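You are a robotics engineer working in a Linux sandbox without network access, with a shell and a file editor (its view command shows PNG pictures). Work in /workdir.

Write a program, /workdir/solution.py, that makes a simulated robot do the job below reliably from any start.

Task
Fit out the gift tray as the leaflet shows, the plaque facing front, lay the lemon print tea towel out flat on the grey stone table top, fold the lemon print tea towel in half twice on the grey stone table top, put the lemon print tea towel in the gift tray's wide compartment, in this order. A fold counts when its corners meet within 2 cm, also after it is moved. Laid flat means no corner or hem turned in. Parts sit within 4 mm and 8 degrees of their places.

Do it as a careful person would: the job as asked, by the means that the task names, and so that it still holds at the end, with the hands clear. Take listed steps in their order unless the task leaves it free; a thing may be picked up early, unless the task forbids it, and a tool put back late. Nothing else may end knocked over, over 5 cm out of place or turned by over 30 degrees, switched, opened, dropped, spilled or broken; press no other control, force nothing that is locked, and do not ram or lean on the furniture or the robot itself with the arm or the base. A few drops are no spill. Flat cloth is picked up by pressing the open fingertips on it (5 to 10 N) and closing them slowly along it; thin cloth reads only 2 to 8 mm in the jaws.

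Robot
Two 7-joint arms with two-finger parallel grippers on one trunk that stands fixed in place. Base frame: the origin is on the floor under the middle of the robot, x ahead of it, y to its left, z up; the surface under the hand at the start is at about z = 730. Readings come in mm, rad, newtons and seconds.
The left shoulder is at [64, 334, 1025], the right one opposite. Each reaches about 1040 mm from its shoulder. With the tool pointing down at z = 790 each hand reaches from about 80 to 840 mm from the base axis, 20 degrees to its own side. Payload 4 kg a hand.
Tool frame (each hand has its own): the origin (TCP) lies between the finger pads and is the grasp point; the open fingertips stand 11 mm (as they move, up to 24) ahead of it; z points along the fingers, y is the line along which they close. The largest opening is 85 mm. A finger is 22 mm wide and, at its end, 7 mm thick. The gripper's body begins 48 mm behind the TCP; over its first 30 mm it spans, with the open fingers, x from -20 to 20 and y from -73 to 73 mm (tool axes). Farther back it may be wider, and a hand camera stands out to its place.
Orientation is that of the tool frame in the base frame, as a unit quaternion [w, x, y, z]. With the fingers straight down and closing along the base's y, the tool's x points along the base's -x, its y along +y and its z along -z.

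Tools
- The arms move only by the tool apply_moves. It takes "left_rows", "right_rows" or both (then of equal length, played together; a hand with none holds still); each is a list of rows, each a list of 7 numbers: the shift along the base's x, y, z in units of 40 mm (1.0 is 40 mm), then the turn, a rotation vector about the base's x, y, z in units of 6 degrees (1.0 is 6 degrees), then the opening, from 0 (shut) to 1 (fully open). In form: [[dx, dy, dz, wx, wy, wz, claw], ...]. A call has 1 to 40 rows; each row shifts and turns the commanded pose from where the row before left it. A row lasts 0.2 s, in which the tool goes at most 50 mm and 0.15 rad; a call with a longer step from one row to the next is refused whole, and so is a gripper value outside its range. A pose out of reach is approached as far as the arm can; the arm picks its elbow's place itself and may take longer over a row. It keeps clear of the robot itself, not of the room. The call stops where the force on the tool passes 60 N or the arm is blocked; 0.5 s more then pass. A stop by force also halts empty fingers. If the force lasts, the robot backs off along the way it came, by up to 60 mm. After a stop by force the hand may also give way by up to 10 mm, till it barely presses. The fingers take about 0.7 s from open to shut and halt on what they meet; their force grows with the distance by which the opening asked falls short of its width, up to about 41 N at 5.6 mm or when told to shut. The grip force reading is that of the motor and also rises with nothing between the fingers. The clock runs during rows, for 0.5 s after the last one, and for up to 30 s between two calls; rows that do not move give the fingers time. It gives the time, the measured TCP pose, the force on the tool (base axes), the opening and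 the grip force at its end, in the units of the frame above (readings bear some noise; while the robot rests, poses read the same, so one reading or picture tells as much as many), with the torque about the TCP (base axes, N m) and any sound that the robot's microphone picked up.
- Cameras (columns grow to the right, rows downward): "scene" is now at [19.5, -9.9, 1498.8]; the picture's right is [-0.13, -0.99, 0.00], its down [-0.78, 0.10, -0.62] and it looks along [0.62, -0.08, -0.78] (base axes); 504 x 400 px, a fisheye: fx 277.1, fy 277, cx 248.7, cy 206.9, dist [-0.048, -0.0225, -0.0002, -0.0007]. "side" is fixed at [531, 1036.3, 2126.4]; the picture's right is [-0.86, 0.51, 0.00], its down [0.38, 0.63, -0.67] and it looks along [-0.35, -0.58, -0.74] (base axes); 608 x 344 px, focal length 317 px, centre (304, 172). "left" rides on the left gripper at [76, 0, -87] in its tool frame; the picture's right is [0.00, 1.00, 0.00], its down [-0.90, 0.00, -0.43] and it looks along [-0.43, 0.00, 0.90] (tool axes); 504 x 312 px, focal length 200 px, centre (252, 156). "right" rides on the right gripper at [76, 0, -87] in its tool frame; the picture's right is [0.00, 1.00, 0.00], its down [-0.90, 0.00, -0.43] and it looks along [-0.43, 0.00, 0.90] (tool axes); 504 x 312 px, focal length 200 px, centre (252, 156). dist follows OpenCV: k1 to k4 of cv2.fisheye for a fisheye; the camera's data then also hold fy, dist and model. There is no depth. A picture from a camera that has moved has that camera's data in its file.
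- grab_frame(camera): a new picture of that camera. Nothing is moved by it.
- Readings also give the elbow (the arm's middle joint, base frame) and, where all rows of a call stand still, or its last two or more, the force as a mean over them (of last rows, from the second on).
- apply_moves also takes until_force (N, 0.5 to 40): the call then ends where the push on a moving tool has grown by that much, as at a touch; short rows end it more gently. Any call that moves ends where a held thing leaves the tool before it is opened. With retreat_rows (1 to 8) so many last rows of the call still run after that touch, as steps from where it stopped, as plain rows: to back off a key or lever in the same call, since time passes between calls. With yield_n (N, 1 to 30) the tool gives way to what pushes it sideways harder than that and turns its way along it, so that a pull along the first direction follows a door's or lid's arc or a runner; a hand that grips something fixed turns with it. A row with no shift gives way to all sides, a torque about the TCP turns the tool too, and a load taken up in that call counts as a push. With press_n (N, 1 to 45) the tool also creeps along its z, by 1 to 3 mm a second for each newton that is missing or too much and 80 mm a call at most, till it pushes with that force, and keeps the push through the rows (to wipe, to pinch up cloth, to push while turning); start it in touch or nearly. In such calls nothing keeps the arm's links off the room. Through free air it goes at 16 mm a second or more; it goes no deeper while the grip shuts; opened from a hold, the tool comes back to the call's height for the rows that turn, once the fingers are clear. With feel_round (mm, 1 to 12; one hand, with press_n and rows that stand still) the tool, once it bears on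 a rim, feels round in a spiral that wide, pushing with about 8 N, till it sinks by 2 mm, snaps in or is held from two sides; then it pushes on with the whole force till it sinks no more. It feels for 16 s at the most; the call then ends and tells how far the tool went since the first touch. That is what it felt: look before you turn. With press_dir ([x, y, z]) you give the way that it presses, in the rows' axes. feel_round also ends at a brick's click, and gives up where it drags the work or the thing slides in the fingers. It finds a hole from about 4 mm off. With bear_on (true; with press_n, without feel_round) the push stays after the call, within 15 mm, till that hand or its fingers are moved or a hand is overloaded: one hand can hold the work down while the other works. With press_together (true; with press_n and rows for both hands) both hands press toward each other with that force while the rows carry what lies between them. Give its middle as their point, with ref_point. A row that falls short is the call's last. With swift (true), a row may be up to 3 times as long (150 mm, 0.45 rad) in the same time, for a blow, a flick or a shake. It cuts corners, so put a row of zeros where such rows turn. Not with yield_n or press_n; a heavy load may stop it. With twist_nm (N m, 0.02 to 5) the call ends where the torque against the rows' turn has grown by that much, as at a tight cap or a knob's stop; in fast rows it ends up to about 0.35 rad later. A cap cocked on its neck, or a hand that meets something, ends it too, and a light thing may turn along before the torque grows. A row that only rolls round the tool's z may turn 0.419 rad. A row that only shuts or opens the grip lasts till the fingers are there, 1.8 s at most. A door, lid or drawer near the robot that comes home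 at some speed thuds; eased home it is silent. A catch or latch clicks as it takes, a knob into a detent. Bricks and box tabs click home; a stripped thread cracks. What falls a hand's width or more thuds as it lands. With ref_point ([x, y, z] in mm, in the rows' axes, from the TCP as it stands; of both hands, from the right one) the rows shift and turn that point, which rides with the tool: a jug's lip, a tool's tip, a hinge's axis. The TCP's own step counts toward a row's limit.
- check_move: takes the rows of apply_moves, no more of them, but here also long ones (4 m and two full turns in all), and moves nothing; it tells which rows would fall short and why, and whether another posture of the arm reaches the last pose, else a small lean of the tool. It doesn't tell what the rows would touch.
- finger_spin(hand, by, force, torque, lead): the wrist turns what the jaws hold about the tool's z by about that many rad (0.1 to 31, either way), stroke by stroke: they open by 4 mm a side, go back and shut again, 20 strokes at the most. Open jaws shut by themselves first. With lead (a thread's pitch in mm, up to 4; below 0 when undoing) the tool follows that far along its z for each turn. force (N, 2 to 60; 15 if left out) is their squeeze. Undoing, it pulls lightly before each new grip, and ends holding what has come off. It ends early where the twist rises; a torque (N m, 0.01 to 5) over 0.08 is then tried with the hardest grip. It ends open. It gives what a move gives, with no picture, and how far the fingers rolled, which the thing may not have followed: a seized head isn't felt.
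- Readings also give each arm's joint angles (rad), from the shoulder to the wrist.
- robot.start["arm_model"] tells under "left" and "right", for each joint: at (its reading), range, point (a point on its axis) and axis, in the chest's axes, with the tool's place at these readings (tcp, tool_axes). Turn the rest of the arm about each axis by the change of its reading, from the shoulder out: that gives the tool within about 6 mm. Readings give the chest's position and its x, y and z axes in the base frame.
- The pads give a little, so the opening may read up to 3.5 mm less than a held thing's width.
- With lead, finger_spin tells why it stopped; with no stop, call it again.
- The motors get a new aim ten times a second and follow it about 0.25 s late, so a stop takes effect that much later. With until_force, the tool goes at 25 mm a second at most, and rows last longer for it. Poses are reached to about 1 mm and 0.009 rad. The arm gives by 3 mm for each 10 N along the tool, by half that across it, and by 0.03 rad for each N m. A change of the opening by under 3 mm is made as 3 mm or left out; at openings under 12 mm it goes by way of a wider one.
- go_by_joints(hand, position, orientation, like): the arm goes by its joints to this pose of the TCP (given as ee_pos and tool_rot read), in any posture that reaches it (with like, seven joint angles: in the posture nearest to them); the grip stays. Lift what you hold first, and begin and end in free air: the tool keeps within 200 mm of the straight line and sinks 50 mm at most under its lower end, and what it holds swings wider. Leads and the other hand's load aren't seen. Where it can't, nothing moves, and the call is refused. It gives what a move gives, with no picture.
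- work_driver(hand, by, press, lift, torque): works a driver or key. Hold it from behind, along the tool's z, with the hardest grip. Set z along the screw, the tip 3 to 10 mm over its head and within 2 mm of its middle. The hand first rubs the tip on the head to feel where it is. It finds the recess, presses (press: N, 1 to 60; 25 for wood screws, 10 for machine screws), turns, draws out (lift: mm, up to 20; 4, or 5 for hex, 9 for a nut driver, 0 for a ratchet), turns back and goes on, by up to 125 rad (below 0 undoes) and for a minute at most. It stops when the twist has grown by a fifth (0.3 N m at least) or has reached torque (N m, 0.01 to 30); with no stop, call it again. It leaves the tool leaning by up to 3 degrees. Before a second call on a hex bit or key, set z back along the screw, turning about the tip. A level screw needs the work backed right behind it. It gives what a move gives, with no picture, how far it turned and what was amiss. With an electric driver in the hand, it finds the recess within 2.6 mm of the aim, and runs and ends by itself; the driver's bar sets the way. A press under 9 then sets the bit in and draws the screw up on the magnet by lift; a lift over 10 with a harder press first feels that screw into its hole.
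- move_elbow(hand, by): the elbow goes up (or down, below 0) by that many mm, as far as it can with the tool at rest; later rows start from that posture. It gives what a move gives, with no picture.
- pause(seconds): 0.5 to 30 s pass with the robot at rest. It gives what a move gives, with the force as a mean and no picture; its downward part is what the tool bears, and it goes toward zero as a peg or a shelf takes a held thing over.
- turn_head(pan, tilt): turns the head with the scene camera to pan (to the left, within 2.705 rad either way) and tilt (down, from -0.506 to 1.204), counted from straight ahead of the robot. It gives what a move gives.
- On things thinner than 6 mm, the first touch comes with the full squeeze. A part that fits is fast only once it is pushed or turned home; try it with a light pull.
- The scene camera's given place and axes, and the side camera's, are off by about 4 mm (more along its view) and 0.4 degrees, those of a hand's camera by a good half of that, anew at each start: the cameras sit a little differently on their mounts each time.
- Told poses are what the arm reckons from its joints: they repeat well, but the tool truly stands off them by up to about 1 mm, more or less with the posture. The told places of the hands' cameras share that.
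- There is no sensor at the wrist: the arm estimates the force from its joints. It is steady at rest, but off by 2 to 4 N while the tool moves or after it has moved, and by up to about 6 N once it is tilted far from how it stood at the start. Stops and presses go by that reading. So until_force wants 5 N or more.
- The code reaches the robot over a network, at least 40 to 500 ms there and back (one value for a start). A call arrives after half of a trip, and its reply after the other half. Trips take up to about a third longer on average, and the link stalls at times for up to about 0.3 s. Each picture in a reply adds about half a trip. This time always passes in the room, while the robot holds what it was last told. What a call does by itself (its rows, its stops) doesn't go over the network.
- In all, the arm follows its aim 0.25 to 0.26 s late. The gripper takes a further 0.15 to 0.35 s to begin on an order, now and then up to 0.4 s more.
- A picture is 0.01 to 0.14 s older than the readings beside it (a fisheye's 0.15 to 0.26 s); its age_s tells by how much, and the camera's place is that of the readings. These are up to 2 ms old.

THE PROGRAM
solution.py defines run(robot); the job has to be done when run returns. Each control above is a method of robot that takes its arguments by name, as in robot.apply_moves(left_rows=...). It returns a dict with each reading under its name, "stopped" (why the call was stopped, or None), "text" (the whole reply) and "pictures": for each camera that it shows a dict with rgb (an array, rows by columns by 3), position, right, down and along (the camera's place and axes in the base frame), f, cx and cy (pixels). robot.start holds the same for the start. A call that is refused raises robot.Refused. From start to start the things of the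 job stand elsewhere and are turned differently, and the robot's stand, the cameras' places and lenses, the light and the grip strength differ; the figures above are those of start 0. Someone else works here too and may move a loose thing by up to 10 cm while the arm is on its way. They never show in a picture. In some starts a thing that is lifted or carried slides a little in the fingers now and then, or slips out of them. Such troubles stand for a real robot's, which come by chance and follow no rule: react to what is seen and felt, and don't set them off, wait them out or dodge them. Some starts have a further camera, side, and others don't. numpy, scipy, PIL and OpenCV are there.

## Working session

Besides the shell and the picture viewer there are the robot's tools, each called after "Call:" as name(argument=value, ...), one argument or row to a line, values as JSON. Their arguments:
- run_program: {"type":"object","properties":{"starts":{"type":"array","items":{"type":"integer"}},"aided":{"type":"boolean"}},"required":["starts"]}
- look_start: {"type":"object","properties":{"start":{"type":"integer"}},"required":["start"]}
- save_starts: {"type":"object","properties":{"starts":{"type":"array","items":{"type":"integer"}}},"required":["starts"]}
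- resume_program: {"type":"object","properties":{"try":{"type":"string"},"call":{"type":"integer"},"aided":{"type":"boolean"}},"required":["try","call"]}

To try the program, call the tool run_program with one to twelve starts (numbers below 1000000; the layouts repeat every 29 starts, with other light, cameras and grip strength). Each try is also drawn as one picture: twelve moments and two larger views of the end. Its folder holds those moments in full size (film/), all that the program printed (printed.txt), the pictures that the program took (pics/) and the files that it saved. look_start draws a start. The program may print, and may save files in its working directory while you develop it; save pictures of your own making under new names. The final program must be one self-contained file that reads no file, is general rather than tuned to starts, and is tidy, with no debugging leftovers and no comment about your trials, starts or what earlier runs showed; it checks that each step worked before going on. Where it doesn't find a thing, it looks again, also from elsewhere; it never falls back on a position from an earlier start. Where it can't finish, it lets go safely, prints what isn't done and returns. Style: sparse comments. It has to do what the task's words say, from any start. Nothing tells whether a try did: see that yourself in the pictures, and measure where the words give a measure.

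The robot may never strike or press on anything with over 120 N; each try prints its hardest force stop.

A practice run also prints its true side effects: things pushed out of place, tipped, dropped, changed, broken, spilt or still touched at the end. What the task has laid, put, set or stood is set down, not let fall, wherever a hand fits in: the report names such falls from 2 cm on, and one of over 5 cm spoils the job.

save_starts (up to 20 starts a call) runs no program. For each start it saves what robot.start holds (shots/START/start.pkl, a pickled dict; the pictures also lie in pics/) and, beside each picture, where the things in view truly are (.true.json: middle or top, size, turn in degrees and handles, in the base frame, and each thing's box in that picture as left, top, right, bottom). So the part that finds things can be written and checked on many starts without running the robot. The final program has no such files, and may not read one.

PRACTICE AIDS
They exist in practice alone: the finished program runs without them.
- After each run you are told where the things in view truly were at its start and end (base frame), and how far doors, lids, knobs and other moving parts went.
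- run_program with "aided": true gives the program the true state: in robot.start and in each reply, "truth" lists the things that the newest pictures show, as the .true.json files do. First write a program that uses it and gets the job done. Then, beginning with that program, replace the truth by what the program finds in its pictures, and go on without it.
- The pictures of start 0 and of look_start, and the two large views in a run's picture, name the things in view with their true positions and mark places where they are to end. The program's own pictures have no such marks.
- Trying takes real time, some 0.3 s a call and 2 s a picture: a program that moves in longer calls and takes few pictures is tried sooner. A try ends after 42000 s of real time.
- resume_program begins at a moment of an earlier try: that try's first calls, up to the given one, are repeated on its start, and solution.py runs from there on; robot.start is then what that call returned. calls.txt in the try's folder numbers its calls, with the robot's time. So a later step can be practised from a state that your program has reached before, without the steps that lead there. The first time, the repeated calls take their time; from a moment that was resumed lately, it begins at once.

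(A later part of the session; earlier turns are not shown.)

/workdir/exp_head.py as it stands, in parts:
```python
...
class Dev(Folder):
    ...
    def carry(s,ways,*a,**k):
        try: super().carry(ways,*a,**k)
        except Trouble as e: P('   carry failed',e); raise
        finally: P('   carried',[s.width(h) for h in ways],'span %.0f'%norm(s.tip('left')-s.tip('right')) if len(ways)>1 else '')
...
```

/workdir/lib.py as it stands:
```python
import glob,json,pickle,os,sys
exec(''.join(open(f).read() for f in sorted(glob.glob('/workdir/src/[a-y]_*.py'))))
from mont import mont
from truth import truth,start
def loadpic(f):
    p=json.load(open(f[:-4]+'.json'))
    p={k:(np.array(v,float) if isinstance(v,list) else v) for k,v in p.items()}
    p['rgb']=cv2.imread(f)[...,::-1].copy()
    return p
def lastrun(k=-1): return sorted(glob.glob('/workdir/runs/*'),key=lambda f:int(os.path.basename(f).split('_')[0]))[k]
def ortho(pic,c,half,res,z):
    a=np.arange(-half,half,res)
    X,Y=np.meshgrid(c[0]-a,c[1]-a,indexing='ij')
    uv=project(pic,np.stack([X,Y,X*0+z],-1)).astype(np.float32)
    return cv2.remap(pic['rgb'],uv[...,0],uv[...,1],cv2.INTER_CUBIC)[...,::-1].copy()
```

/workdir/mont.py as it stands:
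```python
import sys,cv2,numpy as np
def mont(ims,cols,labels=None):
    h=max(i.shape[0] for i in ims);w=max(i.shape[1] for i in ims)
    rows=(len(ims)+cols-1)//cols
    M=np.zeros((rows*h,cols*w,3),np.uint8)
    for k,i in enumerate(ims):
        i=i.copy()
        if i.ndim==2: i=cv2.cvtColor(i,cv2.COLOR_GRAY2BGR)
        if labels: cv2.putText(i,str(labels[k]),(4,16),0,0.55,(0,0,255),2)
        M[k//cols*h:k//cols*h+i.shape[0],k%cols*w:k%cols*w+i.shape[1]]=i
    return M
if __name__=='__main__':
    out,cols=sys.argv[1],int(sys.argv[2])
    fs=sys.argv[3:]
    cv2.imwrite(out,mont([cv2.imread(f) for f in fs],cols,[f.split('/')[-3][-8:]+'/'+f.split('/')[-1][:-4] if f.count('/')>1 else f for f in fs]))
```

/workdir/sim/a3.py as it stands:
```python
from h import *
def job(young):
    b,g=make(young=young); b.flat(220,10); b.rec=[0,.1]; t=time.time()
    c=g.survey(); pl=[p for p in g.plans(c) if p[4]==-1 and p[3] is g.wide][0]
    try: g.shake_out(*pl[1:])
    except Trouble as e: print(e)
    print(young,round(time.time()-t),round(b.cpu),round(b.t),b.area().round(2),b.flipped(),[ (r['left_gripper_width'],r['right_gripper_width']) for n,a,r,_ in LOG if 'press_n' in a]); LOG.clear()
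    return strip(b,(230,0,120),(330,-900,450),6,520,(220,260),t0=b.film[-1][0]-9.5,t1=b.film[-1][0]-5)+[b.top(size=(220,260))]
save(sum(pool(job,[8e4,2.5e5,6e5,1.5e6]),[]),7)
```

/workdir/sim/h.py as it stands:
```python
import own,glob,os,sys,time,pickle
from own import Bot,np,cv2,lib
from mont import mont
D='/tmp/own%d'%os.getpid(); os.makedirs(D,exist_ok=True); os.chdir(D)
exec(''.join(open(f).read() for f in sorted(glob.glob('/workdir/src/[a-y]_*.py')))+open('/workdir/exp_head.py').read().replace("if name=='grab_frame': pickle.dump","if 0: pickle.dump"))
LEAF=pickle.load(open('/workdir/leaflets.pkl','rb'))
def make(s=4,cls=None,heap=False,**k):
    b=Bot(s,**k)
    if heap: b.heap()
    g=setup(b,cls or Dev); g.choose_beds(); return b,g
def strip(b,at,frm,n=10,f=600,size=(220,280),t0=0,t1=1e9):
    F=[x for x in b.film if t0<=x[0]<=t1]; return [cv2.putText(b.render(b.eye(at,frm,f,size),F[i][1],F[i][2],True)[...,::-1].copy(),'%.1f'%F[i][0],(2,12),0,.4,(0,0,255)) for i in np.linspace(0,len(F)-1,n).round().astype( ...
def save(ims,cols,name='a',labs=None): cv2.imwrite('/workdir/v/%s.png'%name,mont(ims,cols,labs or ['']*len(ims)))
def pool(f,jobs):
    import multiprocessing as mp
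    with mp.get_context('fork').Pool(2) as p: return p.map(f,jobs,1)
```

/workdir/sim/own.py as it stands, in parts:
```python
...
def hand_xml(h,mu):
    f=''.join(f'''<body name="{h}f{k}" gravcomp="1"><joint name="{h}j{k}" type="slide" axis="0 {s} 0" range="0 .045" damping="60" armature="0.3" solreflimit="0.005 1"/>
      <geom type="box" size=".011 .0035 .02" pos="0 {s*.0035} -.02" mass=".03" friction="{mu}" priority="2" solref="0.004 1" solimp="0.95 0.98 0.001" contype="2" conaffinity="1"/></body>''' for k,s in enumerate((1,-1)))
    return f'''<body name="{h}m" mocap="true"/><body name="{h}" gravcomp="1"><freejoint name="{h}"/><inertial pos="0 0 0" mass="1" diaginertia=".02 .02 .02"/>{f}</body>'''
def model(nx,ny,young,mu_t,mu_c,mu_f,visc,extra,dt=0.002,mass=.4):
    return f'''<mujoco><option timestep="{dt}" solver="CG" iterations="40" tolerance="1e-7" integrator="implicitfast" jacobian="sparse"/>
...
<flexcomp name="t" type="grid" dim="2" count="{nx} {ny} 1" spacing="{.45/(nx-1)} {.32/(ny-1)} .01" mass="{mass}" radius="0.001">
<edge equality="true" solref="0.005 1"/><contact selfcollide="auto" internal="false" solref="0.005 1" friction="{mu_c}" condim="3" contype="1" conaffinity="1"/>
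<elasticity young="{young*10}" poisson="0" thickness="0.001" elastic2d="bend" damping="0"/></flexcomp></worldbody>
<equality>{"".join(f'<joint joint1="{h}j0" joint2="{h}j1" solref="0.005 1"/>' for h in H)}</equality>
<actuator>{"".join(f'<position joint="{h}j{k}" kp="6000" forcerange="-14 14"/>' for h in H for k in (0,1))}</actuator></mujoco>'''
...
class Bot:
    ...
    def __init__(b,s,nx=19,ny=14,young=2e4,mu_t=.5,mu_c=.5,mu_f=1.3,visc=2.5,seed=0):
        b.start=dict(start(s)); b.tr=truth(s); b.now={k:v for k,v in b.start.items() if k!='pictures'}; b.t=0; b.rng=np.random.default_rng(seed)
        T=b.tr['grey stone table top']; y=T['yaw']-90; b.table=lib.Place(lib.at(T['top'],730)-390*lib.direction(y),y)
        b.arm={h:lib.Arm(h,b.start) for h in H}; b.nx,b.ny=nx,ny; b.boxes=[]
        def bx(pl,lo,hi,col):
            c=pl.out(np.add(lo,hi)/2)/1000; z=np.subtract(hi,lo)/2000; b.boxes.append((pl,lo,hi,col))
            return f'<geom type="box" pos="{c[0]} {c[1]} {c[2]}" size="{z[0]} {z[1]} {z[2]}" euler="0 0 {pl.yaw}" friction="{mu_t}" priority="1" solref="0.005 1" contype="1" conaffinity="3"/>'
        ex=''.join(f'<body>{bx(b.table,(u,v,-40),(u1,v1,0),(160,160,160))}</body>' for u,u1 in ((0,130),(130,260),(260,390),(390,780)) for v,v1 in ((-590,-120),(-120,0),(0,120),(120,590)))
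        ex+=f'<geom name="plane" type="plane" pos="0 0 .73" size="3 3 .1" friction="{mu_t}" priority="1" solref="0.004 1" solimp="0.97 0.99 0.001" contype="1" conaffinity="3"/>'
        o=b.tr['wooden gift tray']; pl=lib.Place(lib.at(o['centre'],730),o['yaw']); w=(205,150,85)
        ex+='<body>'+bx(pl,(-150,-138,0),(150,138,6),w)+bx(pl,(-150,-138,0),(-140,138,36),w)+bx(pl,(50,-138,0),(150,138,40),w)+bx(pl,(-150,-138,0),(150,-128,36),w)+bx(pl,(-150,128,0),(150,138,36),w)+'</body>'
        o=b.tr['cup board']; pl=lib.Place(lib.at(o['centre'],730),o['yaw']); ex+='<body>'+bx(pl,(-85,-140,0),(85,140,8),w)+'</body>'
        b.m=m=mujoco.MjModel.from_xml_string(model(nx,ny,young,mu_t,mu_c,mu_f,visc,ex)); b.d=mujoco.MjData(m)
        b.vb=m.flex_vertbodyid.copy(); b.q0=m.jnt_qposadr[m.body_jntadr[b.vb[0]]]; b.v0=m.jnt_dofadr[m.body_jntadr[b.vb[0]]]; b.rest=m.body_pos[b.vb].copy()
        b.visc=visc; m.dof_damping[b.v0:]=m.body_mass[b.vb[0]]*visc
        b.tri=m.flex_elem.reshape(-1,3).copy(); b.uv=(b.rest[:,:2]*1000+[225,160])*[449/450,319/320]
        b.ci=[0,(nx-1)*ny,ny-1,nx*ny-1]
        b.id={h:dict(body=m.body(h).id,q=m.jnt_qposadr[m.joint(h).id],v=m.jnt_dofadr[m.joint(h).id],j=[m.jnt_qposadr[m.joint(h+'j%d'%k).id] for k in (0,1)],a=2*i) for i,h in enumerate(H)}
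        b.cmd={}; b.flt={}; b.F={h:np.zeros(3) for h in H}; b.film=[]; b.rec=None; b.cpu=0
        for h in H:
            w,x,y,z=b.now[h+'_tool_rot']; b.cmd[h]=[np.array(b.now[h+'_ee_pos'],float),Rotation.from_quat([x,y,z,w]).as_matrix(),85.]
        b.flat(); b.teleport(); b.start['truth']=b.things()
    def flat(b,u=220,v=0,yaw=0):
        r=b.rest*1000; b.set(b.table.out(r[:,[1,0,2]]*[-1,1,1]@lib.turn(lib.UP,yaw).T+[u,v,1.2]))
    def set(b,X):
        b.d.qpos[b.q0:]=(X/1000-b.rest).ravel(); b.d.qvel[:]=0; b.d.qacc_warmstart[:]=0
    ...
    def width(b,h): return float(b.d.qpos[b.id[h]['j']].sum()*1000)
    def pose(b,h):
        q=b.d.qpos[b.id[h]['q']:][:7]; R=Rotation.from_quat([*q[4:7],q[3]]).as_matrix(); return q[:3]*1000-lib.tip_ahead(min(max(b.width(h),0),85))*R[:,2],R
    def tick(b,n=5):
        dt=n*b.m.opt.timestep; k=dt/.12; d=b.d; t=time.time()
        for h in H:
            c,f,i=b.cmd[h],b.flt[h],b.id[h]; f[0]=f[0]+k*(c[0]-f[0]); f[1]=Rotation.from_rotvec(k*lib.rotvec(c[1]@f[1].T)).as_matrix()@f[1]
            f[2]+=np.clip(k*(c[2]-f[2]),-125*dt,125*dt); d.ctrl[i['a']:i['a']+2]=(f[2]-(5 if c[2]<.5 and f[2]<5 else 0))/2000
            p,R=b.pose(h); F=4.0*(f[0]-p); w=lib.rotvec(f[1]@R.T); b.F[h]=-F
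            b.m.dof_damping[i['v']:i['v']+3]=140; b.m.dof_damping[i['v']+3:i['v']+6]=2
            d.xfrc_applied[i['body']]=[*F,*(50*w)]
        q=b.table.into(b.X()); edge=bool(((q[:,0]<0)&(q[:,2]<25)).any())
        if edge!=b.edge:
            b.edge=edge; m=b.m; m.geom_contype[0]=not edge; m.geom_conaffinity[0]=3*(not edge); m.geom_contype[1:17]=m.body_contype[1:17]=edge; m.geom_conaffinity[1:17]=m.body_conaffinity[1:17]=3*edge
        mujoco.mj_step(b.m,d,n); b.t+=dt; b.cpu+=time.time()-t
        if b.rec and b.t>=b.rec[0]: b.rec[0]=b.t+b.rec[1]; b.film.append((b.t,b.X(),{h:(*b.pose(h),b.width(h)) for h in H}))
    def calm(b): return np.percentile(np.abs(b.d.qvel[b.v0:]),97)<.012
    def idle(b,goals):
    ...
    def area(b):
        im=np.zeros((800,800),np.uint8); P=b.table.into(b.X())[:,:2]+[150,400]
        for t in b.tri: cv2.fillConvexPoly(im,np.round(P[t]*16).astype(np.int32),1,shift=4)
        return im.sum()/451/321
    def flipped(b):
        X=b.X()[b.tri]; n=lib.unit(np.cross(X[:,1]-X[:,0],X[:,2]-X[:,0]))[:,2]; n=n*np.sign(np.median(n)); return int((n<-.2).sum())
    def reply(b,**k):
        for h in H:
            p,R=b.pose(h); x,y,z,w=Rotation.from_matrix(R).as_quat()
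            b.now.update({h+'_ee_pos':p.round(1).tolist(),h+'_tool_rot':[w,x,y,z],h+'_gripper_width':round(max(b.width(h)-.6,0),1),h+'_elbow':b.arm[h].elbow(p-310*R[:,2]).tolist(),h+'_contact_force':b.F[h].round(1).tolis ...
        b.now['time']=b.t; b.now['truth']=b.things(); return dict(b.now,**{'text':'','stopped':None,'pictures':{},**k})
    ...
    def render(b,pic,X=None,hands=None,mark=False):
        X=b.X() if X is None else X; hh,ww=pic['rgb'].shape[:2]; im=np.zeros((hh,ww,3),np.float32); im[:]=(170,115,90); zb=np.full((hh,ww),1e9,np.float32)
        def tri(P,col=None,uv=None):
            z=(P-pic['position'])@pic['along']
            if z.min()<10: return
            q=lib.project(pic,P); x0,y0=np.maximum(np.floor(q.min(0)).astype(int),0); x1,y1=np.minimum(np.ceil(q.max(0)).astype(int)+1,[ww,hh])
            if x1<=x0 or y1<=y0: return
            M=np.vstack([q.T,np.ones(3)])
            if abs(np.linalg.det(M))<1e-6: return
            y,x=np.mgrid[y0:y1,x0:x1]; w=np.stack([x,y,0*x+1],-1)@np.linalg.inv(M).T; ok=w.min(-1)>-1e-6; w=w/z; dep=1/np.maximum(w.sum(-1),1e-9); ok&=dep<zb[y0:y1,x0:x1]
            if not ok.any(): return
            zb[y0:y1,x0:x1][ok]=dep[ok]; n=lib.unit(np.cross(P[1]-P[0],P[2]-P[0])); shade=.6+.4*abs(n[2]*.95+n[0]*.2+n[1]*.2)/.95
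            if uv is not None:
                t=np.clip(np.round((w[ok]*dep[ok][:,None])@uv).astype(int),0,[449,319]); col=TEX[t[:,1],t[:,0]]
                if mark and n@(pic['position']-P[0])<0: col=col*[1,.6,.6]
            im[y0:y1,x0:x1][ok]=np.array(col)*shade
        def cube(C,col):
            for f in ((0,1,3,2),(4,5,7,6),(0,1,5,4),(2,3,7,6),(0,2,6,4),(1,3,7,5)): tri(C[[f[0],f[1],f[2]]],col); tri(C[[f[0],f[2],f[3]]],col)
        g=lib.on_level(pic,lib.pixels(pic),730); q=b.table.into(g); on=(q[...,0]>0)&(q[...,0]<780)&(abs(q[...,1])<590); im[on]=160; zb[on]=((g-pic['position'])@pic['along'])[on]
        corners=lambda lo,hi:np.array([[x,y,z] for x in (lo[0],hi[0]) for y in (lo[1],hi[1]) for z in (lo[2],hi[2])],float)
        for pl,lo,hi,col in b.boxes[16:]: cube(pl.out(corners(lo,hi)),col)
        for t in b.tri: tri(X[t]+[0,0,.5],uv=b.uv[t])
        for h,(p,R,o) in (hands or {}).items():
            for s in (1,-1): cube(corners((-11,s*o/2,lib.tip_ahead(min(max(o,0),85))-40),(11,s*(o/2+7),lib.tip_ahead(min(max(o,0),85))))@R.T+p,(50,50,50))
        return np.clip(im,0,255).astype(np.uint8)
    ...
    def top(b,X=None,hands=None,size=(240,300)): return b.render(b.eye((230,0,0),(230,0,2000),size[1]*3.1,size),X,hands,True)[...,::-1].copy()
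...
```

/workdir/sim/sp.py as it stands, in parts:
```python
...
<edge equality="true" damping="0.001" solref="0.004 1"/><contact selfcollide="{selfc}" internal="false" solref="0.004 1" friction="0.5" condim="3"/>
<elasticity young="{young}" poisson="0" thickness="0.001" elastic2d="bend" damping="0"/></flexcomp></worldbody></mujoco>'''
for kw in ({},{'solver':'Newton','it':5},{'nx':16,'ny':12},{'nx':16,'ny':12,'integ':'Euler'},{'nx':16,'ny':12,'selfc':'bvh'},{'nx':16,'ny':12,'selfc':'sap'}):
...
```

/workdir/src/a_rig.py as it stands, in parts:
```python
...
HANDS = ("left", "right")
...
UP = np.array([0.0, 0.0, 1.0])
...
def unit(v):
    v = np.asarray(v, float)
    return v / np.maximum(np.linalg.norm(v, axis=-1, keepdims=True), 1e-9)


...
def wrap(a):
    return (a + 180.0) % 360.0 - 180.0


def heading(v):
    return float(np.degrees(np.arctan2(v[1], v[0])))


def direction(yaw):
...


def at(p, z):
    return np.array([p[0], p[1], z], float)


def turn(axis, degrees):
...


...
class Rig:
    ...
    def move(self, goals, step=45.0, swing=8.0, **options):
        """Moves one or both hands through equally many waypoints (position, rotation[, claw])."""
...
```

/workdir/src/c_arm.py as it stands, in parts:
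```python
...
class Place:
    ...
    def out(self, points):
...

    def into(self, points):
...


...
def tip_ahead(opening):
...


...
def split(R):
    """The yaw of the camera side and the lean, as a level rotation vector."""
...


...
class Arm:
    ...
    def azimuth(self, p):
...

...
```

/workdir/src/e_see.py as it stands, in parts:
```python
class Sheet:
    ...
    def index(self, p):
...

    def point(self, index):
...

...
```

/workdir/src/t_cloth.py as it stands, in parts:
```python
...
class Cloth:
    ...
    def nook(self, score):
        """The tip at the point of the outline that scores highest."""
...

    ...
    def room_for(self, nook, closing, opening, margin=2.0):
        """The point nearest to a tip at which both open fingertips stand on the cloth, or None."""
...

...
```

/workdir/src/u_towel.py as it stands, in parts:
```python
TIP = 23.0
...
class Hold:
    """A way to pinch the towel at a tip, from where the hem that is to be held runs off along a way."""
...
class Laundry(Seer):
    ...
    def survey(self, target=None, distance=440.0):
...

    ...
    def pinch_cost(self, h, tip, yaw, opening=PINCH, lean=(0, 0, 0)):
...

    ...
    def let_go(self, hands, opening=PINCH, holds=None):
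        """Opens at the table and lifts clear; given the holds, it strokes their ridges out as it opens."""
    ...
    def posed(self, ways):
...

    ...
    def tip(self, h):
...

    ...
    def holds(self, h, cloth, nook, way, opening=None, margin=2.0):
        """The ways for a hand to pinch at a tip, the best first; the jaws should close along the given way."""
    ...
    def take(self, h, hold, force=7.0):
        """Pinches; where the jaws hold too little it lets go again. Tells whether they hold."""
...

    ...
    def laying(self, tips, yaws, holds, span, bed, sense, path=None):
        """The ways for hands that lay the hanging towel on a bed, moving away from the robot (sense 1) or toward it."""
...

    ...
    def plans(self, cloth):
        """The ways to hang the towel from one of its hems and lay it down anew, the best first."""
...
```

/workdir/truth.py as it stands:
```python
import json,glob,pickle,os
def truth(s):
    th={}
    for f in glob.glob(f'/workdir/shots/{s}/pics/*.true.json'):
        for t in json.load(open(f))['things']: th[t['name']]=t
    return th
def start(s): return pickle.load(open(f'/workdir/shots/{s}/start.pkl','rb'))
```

View /workdir/v/a.png

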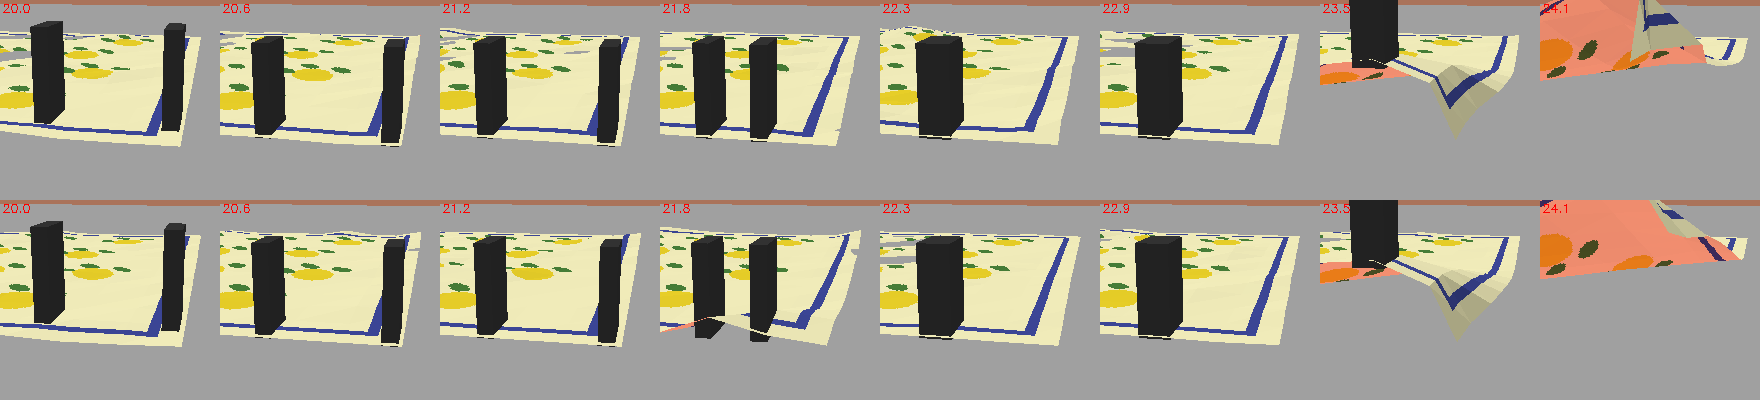

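```bash
cd /workdir/sim && python - <<'E'
import re
s=open('own.py').read()
s=s.replace('mass=.4):','mass=.04):').replace('young="{young*10}"','young="{young}"')
s=s.replace('condim="3" contype="1" conaffinity="1"','condim="3" contype="8" conaffinity="8"').replace('contype="2" conaffinity="1"','contype="2" conaffinity="0"').replace('contype="1" conaffinity="3"','contype="0" conaffinity="3"')
s=s.replace("</equality>","""{"".join(f'<connect name="{h}{k}_{j}" body1="{h}f{k}" body2="t_{j}" anchor="0 0 0" active="false" solref="0.005 1"/>' for h in H for k in (0,1) for j in range(8))}</equality>""")
a=s.index("        ex=''.join(f'<body>{bx(b.table"); e=s.index("        o=b.tr['wooden gift tray']")
s=s[:a]+"        ex=bx(b.table,(0,-590,-40),(780,590,0),(160,160,160))\n"+s[e:]
s=s.replace("b.boxes[16:]","b.boxes[1:]")
s=s.replace("b.m=m=mujoco.MjModel.from_xml_string(model(nx,ny,young,mu_t,mu_c,mu_f,visc,ex));","""sp=mujoco.MjSpec.from_string(model(nx,ny,young,mu_t,mu_c,.3,visc,ex))
        for k in range(nx*ny): sp.body('t_%d'%k).add_geom(type=mujoco.mjtGeom.mjGEOM_SPHERE,size=[.001,0,0],contype=1,conaffinity=0,mass=0)
        b.m=m=sp.compile(); b.att={(h,k):[] for h in H for k in (0,1)};""")
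a=s.index("        q=b.table.into(b.X()); edge="); e=s.index("        mujoco.mj_step(b.m,d,n);")
s=s[:a]+"        for h in H: b.stick(h)\n"+s[e:]
s=s.replace("    def calm(b):","""    def stick(b,h):
        m,d=b.m,b.d; p,R=b.pose(h); w=b.width(h); tip=p+lib.tip_ahead(min(max(w,0),85))*R[:,2]; pressed=b.F[h][2]>1.5 and tip[2]<742
        both=b.att[h,0] and b.att[h,1]
        for k,s in enumerate((1,-1)):
            e0=m.equality(f'{h}{k}_0').id; f=tip+s*w/2*R[:,1]
            if pressed and not b.att[h,k]:
                X=b.X(); q=(X-f)@R; far=np.hypot(np.maximum(abs(q[:,0])-8,0),q[:,1]-3.5*s)+10*(X[:,2]>tip[2]+30)*9
                T=X[b.tri][:,:,:2]-(f+3.5*s*R[:,1])[:2]; c=T[:,:,0]*np.roll(T,1,1)[:,:,1]-T[:,:,1]*np.roll(T,1,1)[:,:,0]; under=b.tri[(c>0).all(1)|(c<0).all(1)]
                vs=sorted({v for t in under for v in t if far[v]<60 and (far[v]<10 or far[v]==far[t].min())},key=lambda v:-X[v,2])[:8]
                for j,v in enumerate(vs):
                    m.eq_obj2id[e0+j]=b.vb[v]; m.eq_data[e0+j,:6]=[*((lib.at(X[v],min(X[v,2],tip[2]+1.5+1.2*(len(vs)-1-j)))-f)@R/1000),0,0,0]; d.eq_active[e0+j]=1
                b.att[h,k]=vs; b.took[h]=w
            elif b.att[h,k] and not pressed and (w>9 or not both or b.took[h]<25):
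                d.eq_active[e0:e0+8]=0; b.att[h,k]=[]
        if both and pressed and b.cmd[h][2]<w-3:
            q=(b.X()-tip)@R; mid=(abs(q[:,1])<w/2)&(abs(q[:,0])<40); d.qvel[b.v0:].reshape(-1,3)[mid,2]+=.12
    took={}
    def calm(b):""")
s=s.replace("round(max(b.width(h)-.6,0),1)","round(max(b.width(h),2.9*bool(b.att[h,0] and b.att[h,1])),1)")
open('own.py','w').write(s)
E
export OMP_NUM_THREADS=1 OPENBLAS_NUM_THREADS=1; timeout 550 python -u a3.py
```

```text
250000.0 12 10 43 1.0 0 [(85.0, 2.9), (2.9, 2.9), (46.0, 46.0)]
80000.0 12 11 43 0.95 15 [(85.0, 2.9), (2.9, 2.9), (46.0, 46.0)]
600000.0 12 10 43 0.92 36 [(85.0, 2.9), (2.9, 2.9), (46.0, 46.0)]
1500000.0 11 10 43 0.92 36 [(85.0, 2.9), (2.9, 2.9), (46.0, 46.0)]
```

View /workdir/v/a.png

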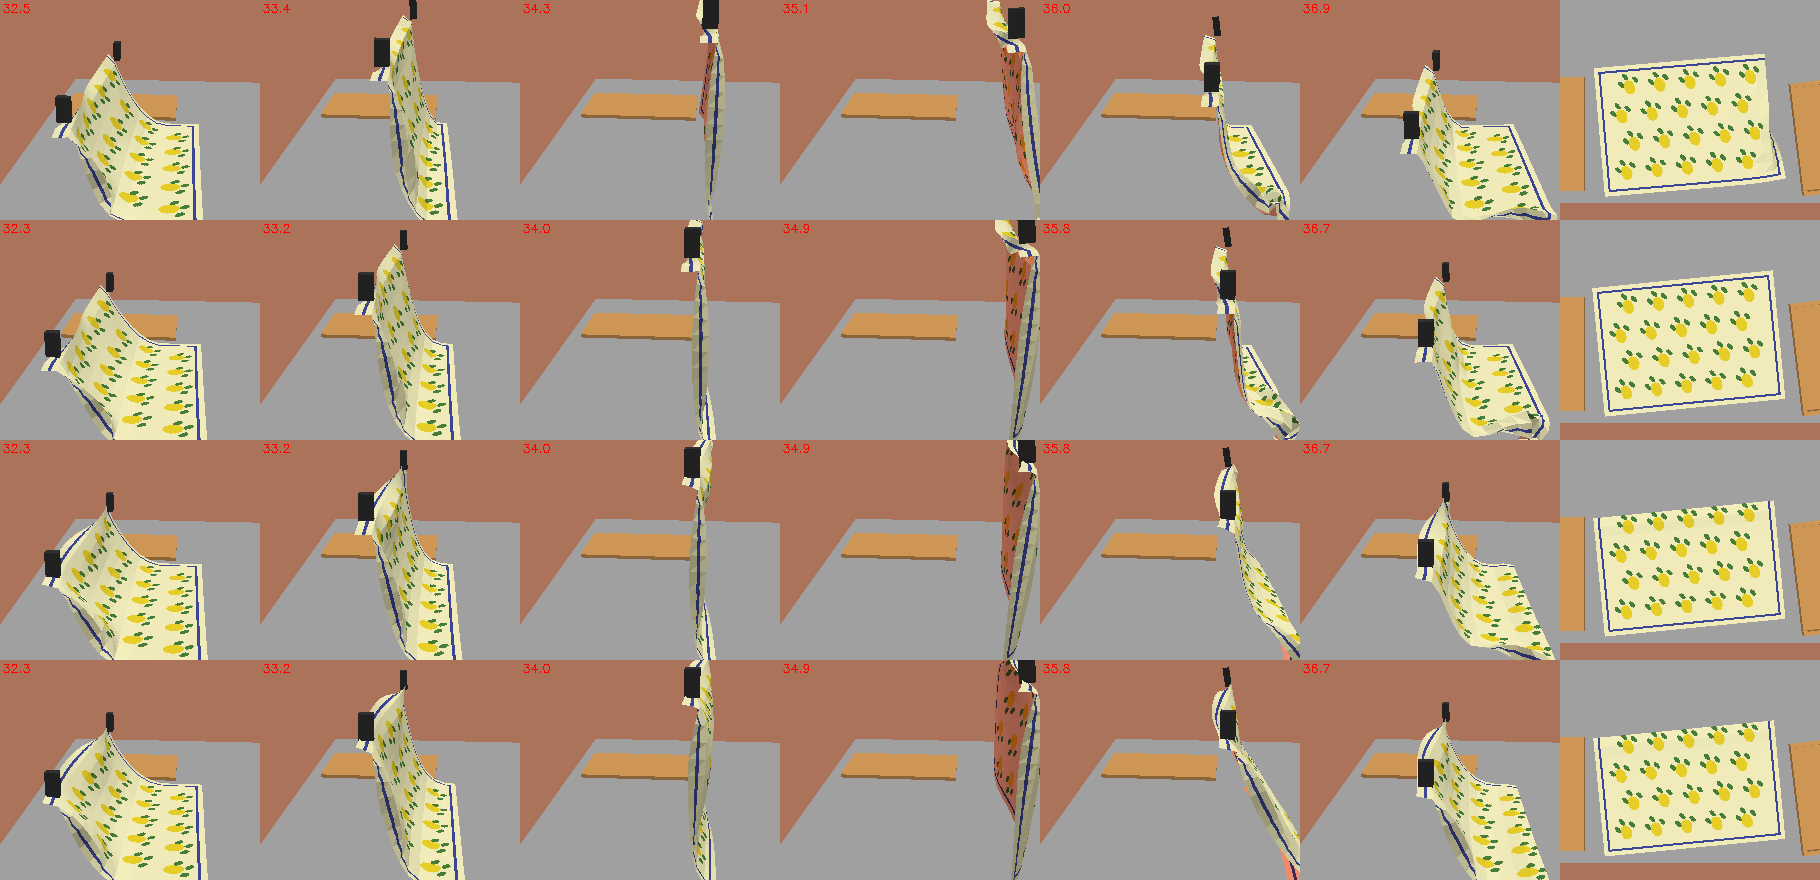

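```bash
cd /workdir/sim && cat >> h.py <<'E'
def phys(seed):
    r=np.random.default_rng(seed+1000); nx,ny=((19,14),(17,12),(16,12),(18,13))[seed%4]
    return dict(nx=nx,ny=ny,young=float(np.exp(r.uniform(np.log(2e5),np.log(3e6)))),mu_t=r.uniform(.35,.8),mu_c=r.uniform(.35,.9),visc=r.uniform(1.2,4),seed=seed)
def tuck(b,p,n,under=True):
    """folds what lies beyond the line through p (table frame) with outward normal n"""
    X=b.table.into(b.X()); n=unit(np.array([*n,0.])); d=(X-[*p,0])@n; out=d>0
    X[out]-=2*d[out,None]*n
    X[:,2]=np.where(out==under,1.2,np.where(d>-d.max()-30,4.,1.2)); b.set(b.table.out(X))
    for k in range(30): b.tick()
def table_of(res,names):
    for n in names:
        r=[x for x in res if x[0]==n]; print(n,'ok %d/%d'%(sum(x[2]==0 for x in r),len(r)),[x[2] for x in r],np.round([x[3] for x in r],2).tolist())
E
cat > e1.py <<'E'
from h import *
V={'base':dict(up=22,wait=0,lead=45),'pause':dict(up=50,wait=5,lead=45),'lead':dict(up=50,wait=5,lead=120),'op32':dict(up=50,wait=5,lead=120,op=32),'fast':dict(up=50,wait=5,lead=120,step=48)}
def job(a):
    name,seed=a; v=V[name]; b,g=make(**phys(seed)); b.flat(220,10); g.opening=v.get('op',46); g.unslide=0
    tuck(b,(350,0),(1,0)) if seed%2 else tuck(b,(355,210),(1,1))
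    c=g.survey(); _,holds,span,bed,sense=[p for p in g.plans(c) if p[4]==-1 and p[3] is g.wide][0]
    for h in HANDS: g.take(h,holds[h])
    hang=308; end=hang/2-4+30; s=end-hang-v['lead']
    path=[(s,hang+v['up'])]*(1+v['wait'])+[(s+5,hang+20),(s+.8*v['lead'],hang-22),(end-.5*hang,.48*hang),(end-45,36),(end-12,14),(end,5)]
    g.carry(g.laying({h:g.tip(h) for h in HANDS},{h:split(g.aim[h][1])[0] for h in HANDS},holds,span,bed,sense,path),v.get('step',30)); g.let_go(HANDS,holds=holds)
    return name,seed,b.flipped(),b.area(),b.top(size=(150,190))
res=pool(job,[(n,s) for n in V for s in range(8)]); table_of(res,V); save([r[4] for r in res],8)
E
export OMP_NUM_THREADS=1 OPENBLAS_NUM_THREADS=1; time timeout 570 python -u e1.py
```

```text
base ok 5/8 [0, 0, 0, 16, 3, 0, 0, 16] [1.0, 1.0, 0.99, 0.95, 0.96, 0.98, 0.98, 0.94]
pause ok 5/8 [0, 11, 0, 0, 0, 44, 0, 2] [1.0, 0.95, 0.99, 1.0, 1.0, 0.81, 0.98, 0.98]
lead ok 5/8 [0, 0, 0, 16, 17, 0, 0, 1] [1.0, 1.0, 0.98, 0.95, 0.95, 0.98, 0.98, 1.0]
op32 ok 8/8 [0, 0, 0, 0, 0, 0, 0, 0] [1.0, 0.99, 0.99, 1.0, 1.0, 1.0, 1.0, 0.98]
fast ok 6/8 [0, 11, 0, 0, 17, 0, 0, 0] [1.0, 0.95, 0.98, 1.0, 0.95, 0.98, 0.98, 1.0]
real	3m41.001s
user	7m14.414s
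sys	0m0.933s
```

View /workdir/v/a.png

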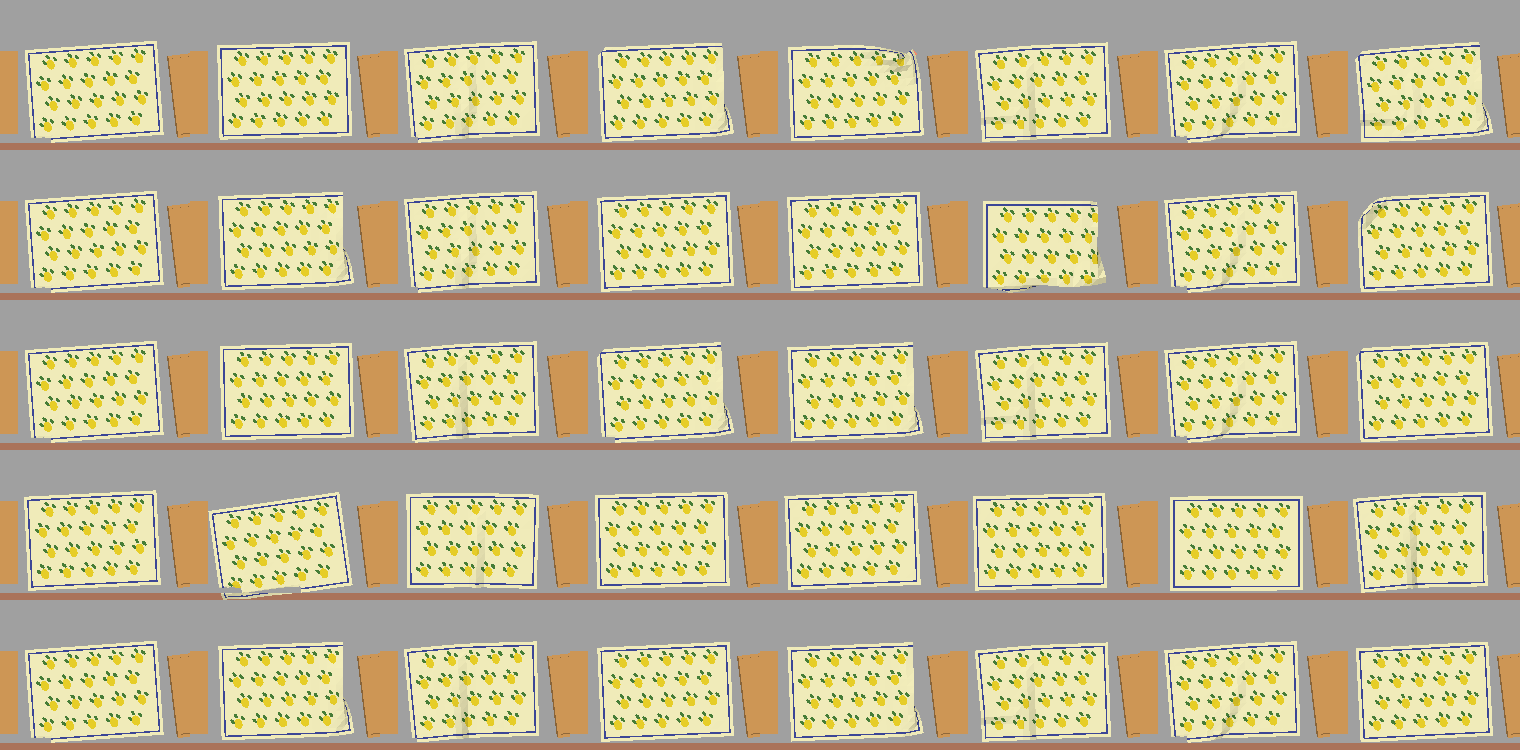

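```bash
cd /workdir/sim && cat > e2.py <<'E'
from h import *
V={'diag':dict(skew=45),'across':dict(skew=90,un=1),'tw+':dict(tw=30),'tw-':dict(tw=-30),'roll+':dict(roll=25),'roll-':dict(roll=-20),'op38':dict(op=38),'anti':dict(skew=-45),'sk20':dict(skew=22)}
class X(Dev):
    def holds(s,h,cloth,nook,way,opening=None,margin=2.):
        closing=heading(way)+s.v.get('skew',0)*np.sign(np.cross(way,nook.inward)[2]); point=cloth.room_for(nook,direction(closing),s.opening,margin); f=[]
        for yaw in (closing+90,closing-90):
            cost,pose=s.pinch_cost(h,point,yaw,s.opening); f.append(Hold(nook,way,min(cost,5)+abs(wrap(yaw-s.arm[h].azimuth(point)))/90,pose,yaw,point,s.opening))
        return sorted(f,key=lambda o:o.cost)
    def way_cost(s,w): return 0
def job(a):
    name,seed=a; v=V[name]; b,g=make(cls=X,**phys(seed)); g.v=v; b.flat(220,10); g.opening=v.get('op',46); g.unslide=v.get('un',1)
    tuck(b,(350,0),(1,0)) if seed%2 else tuck(b,(355,210),(1,1))
    c=g.survey(); _,holds,span,bed,sense=[p for p in g.plans(c) if p[4]==-1 and p[3] is g.wide and abs(p[1]['left'].point[1]-p[1]['right'].point[1])>300][0]
    for h in HANDS: g.take(h,holds[h])
    hang=308; end=hang/2-4+30; s=end-hang-110
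    path=[(s,hang+50)]*5+[(s+5,hang+20),(s+90,hang-22),(end-.5*hang,.48*hang),(end-45,36),(end-12,14),(end,5)]
    P_=g.posed(g.laying({h:g.tip(h) for h in HANDS},{h:split(g.aim[h][1])[0] for h in HANDS},holds,span+6,bed,sense,path))
    for h,sd in zip(HANDS,(1,-1)):
        for i,(p,R) in enumerate(P_[h]):
            t=np.clip((p[2]-770)/150,0,1); tip=p+TIP*R[:,2]; R=turn(UP,-sd*t*v.get('tw',0))@turn(bed.R[:,0],-sd*t*v.get('roll',0))@R; P_[h][i]=(tip-TIP*R[:,2],R)
    g.move(P_,step=30); g.let_go(HANDS,holds=holds)
    return name,seed,b.flipped(),b.area(),b.top(size=(110,140))
res=pool(job,[(n,s) for n in V for s in range(10)]); table_of(res,V); save([r[4] for r in res],10)
E
export OMP_NUM_THREADS=1 OPENBLAS_NUM_THREADS=1; time timeout 578 python -u e2.py
```

```text
diag ok 2/10 [1, 0, 1, 1, 4, 1, 24, 2, 1, 0] [0.99, 0.98, 0.99, 0.99, 0.93, 0.99, 0.89, 0.96, 0.98, 0.99]
across ok 8/10 [0, 0, 0, 0, 39, 0, 0, 34, 0, 0] [0.98, 0.98, 0.96, 0.96, 0.89, 0.96, 0.96, 0.87, 0.96, 0.96]
tw+ ok 7/10 [0, 0, 0, 4, 2, 0, 0, 0, 3, 0] [1.0, 1.0, 1.0, 0.96, 0.97, 1.0, 1.0, 1.0, 0.98, 1.0]
tw- ok 8/10 [0, 0, 1, 0, 0, 0, 0, 0, 0, 1] [1.0, 1.0, 1.0, 1.0, 1.0, 1.0, 1.0, 1.0, 1.0, 1.0]
roll+ ok 5/10 [1, 0, 0, 21, 16, 0, 0, 13, 13, 0] [1.0, 1.0, 1.0, 0.86, 0.93, 1.0, 1.0, 0.95, 0.96, 1.0]
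roll- ok 6/10 [0, 0, 0, 0, 49, 11, 0, 0, 13, 11] [1.0, 1.0, 1.0, 1.0, 0.83, 0.95, 1.0, 1.0, 0.96, 0.95]
op38 ok 6/10 [4, 0, 0, 34, 10, 0, 0, 0, 36, 0] [0.97, 1.0, 1.0, 0.91, 0.96, 1.0, 1.0, 1.0, 0.92, 1.0]
anti ok 2/10 [37, 0, 1, 1, 15, 1, 0, 59, 13, 16] [0.92, 1.0, 0.99, 0.97, 0.93, 0.97, 0.95, 0.82, 0.94, 0.91]
sk20 ok 9/10 [1, 0, 0, 0, 0, 0, 0, 0, 0, 0] [1.0, 1.0, 1.0, 1.0, 1.0, 1.0, 1.0, 1.0, 1.0, 1.0]
real	9m16.345s
user	18m14.206s
sys	0m1.999s
```

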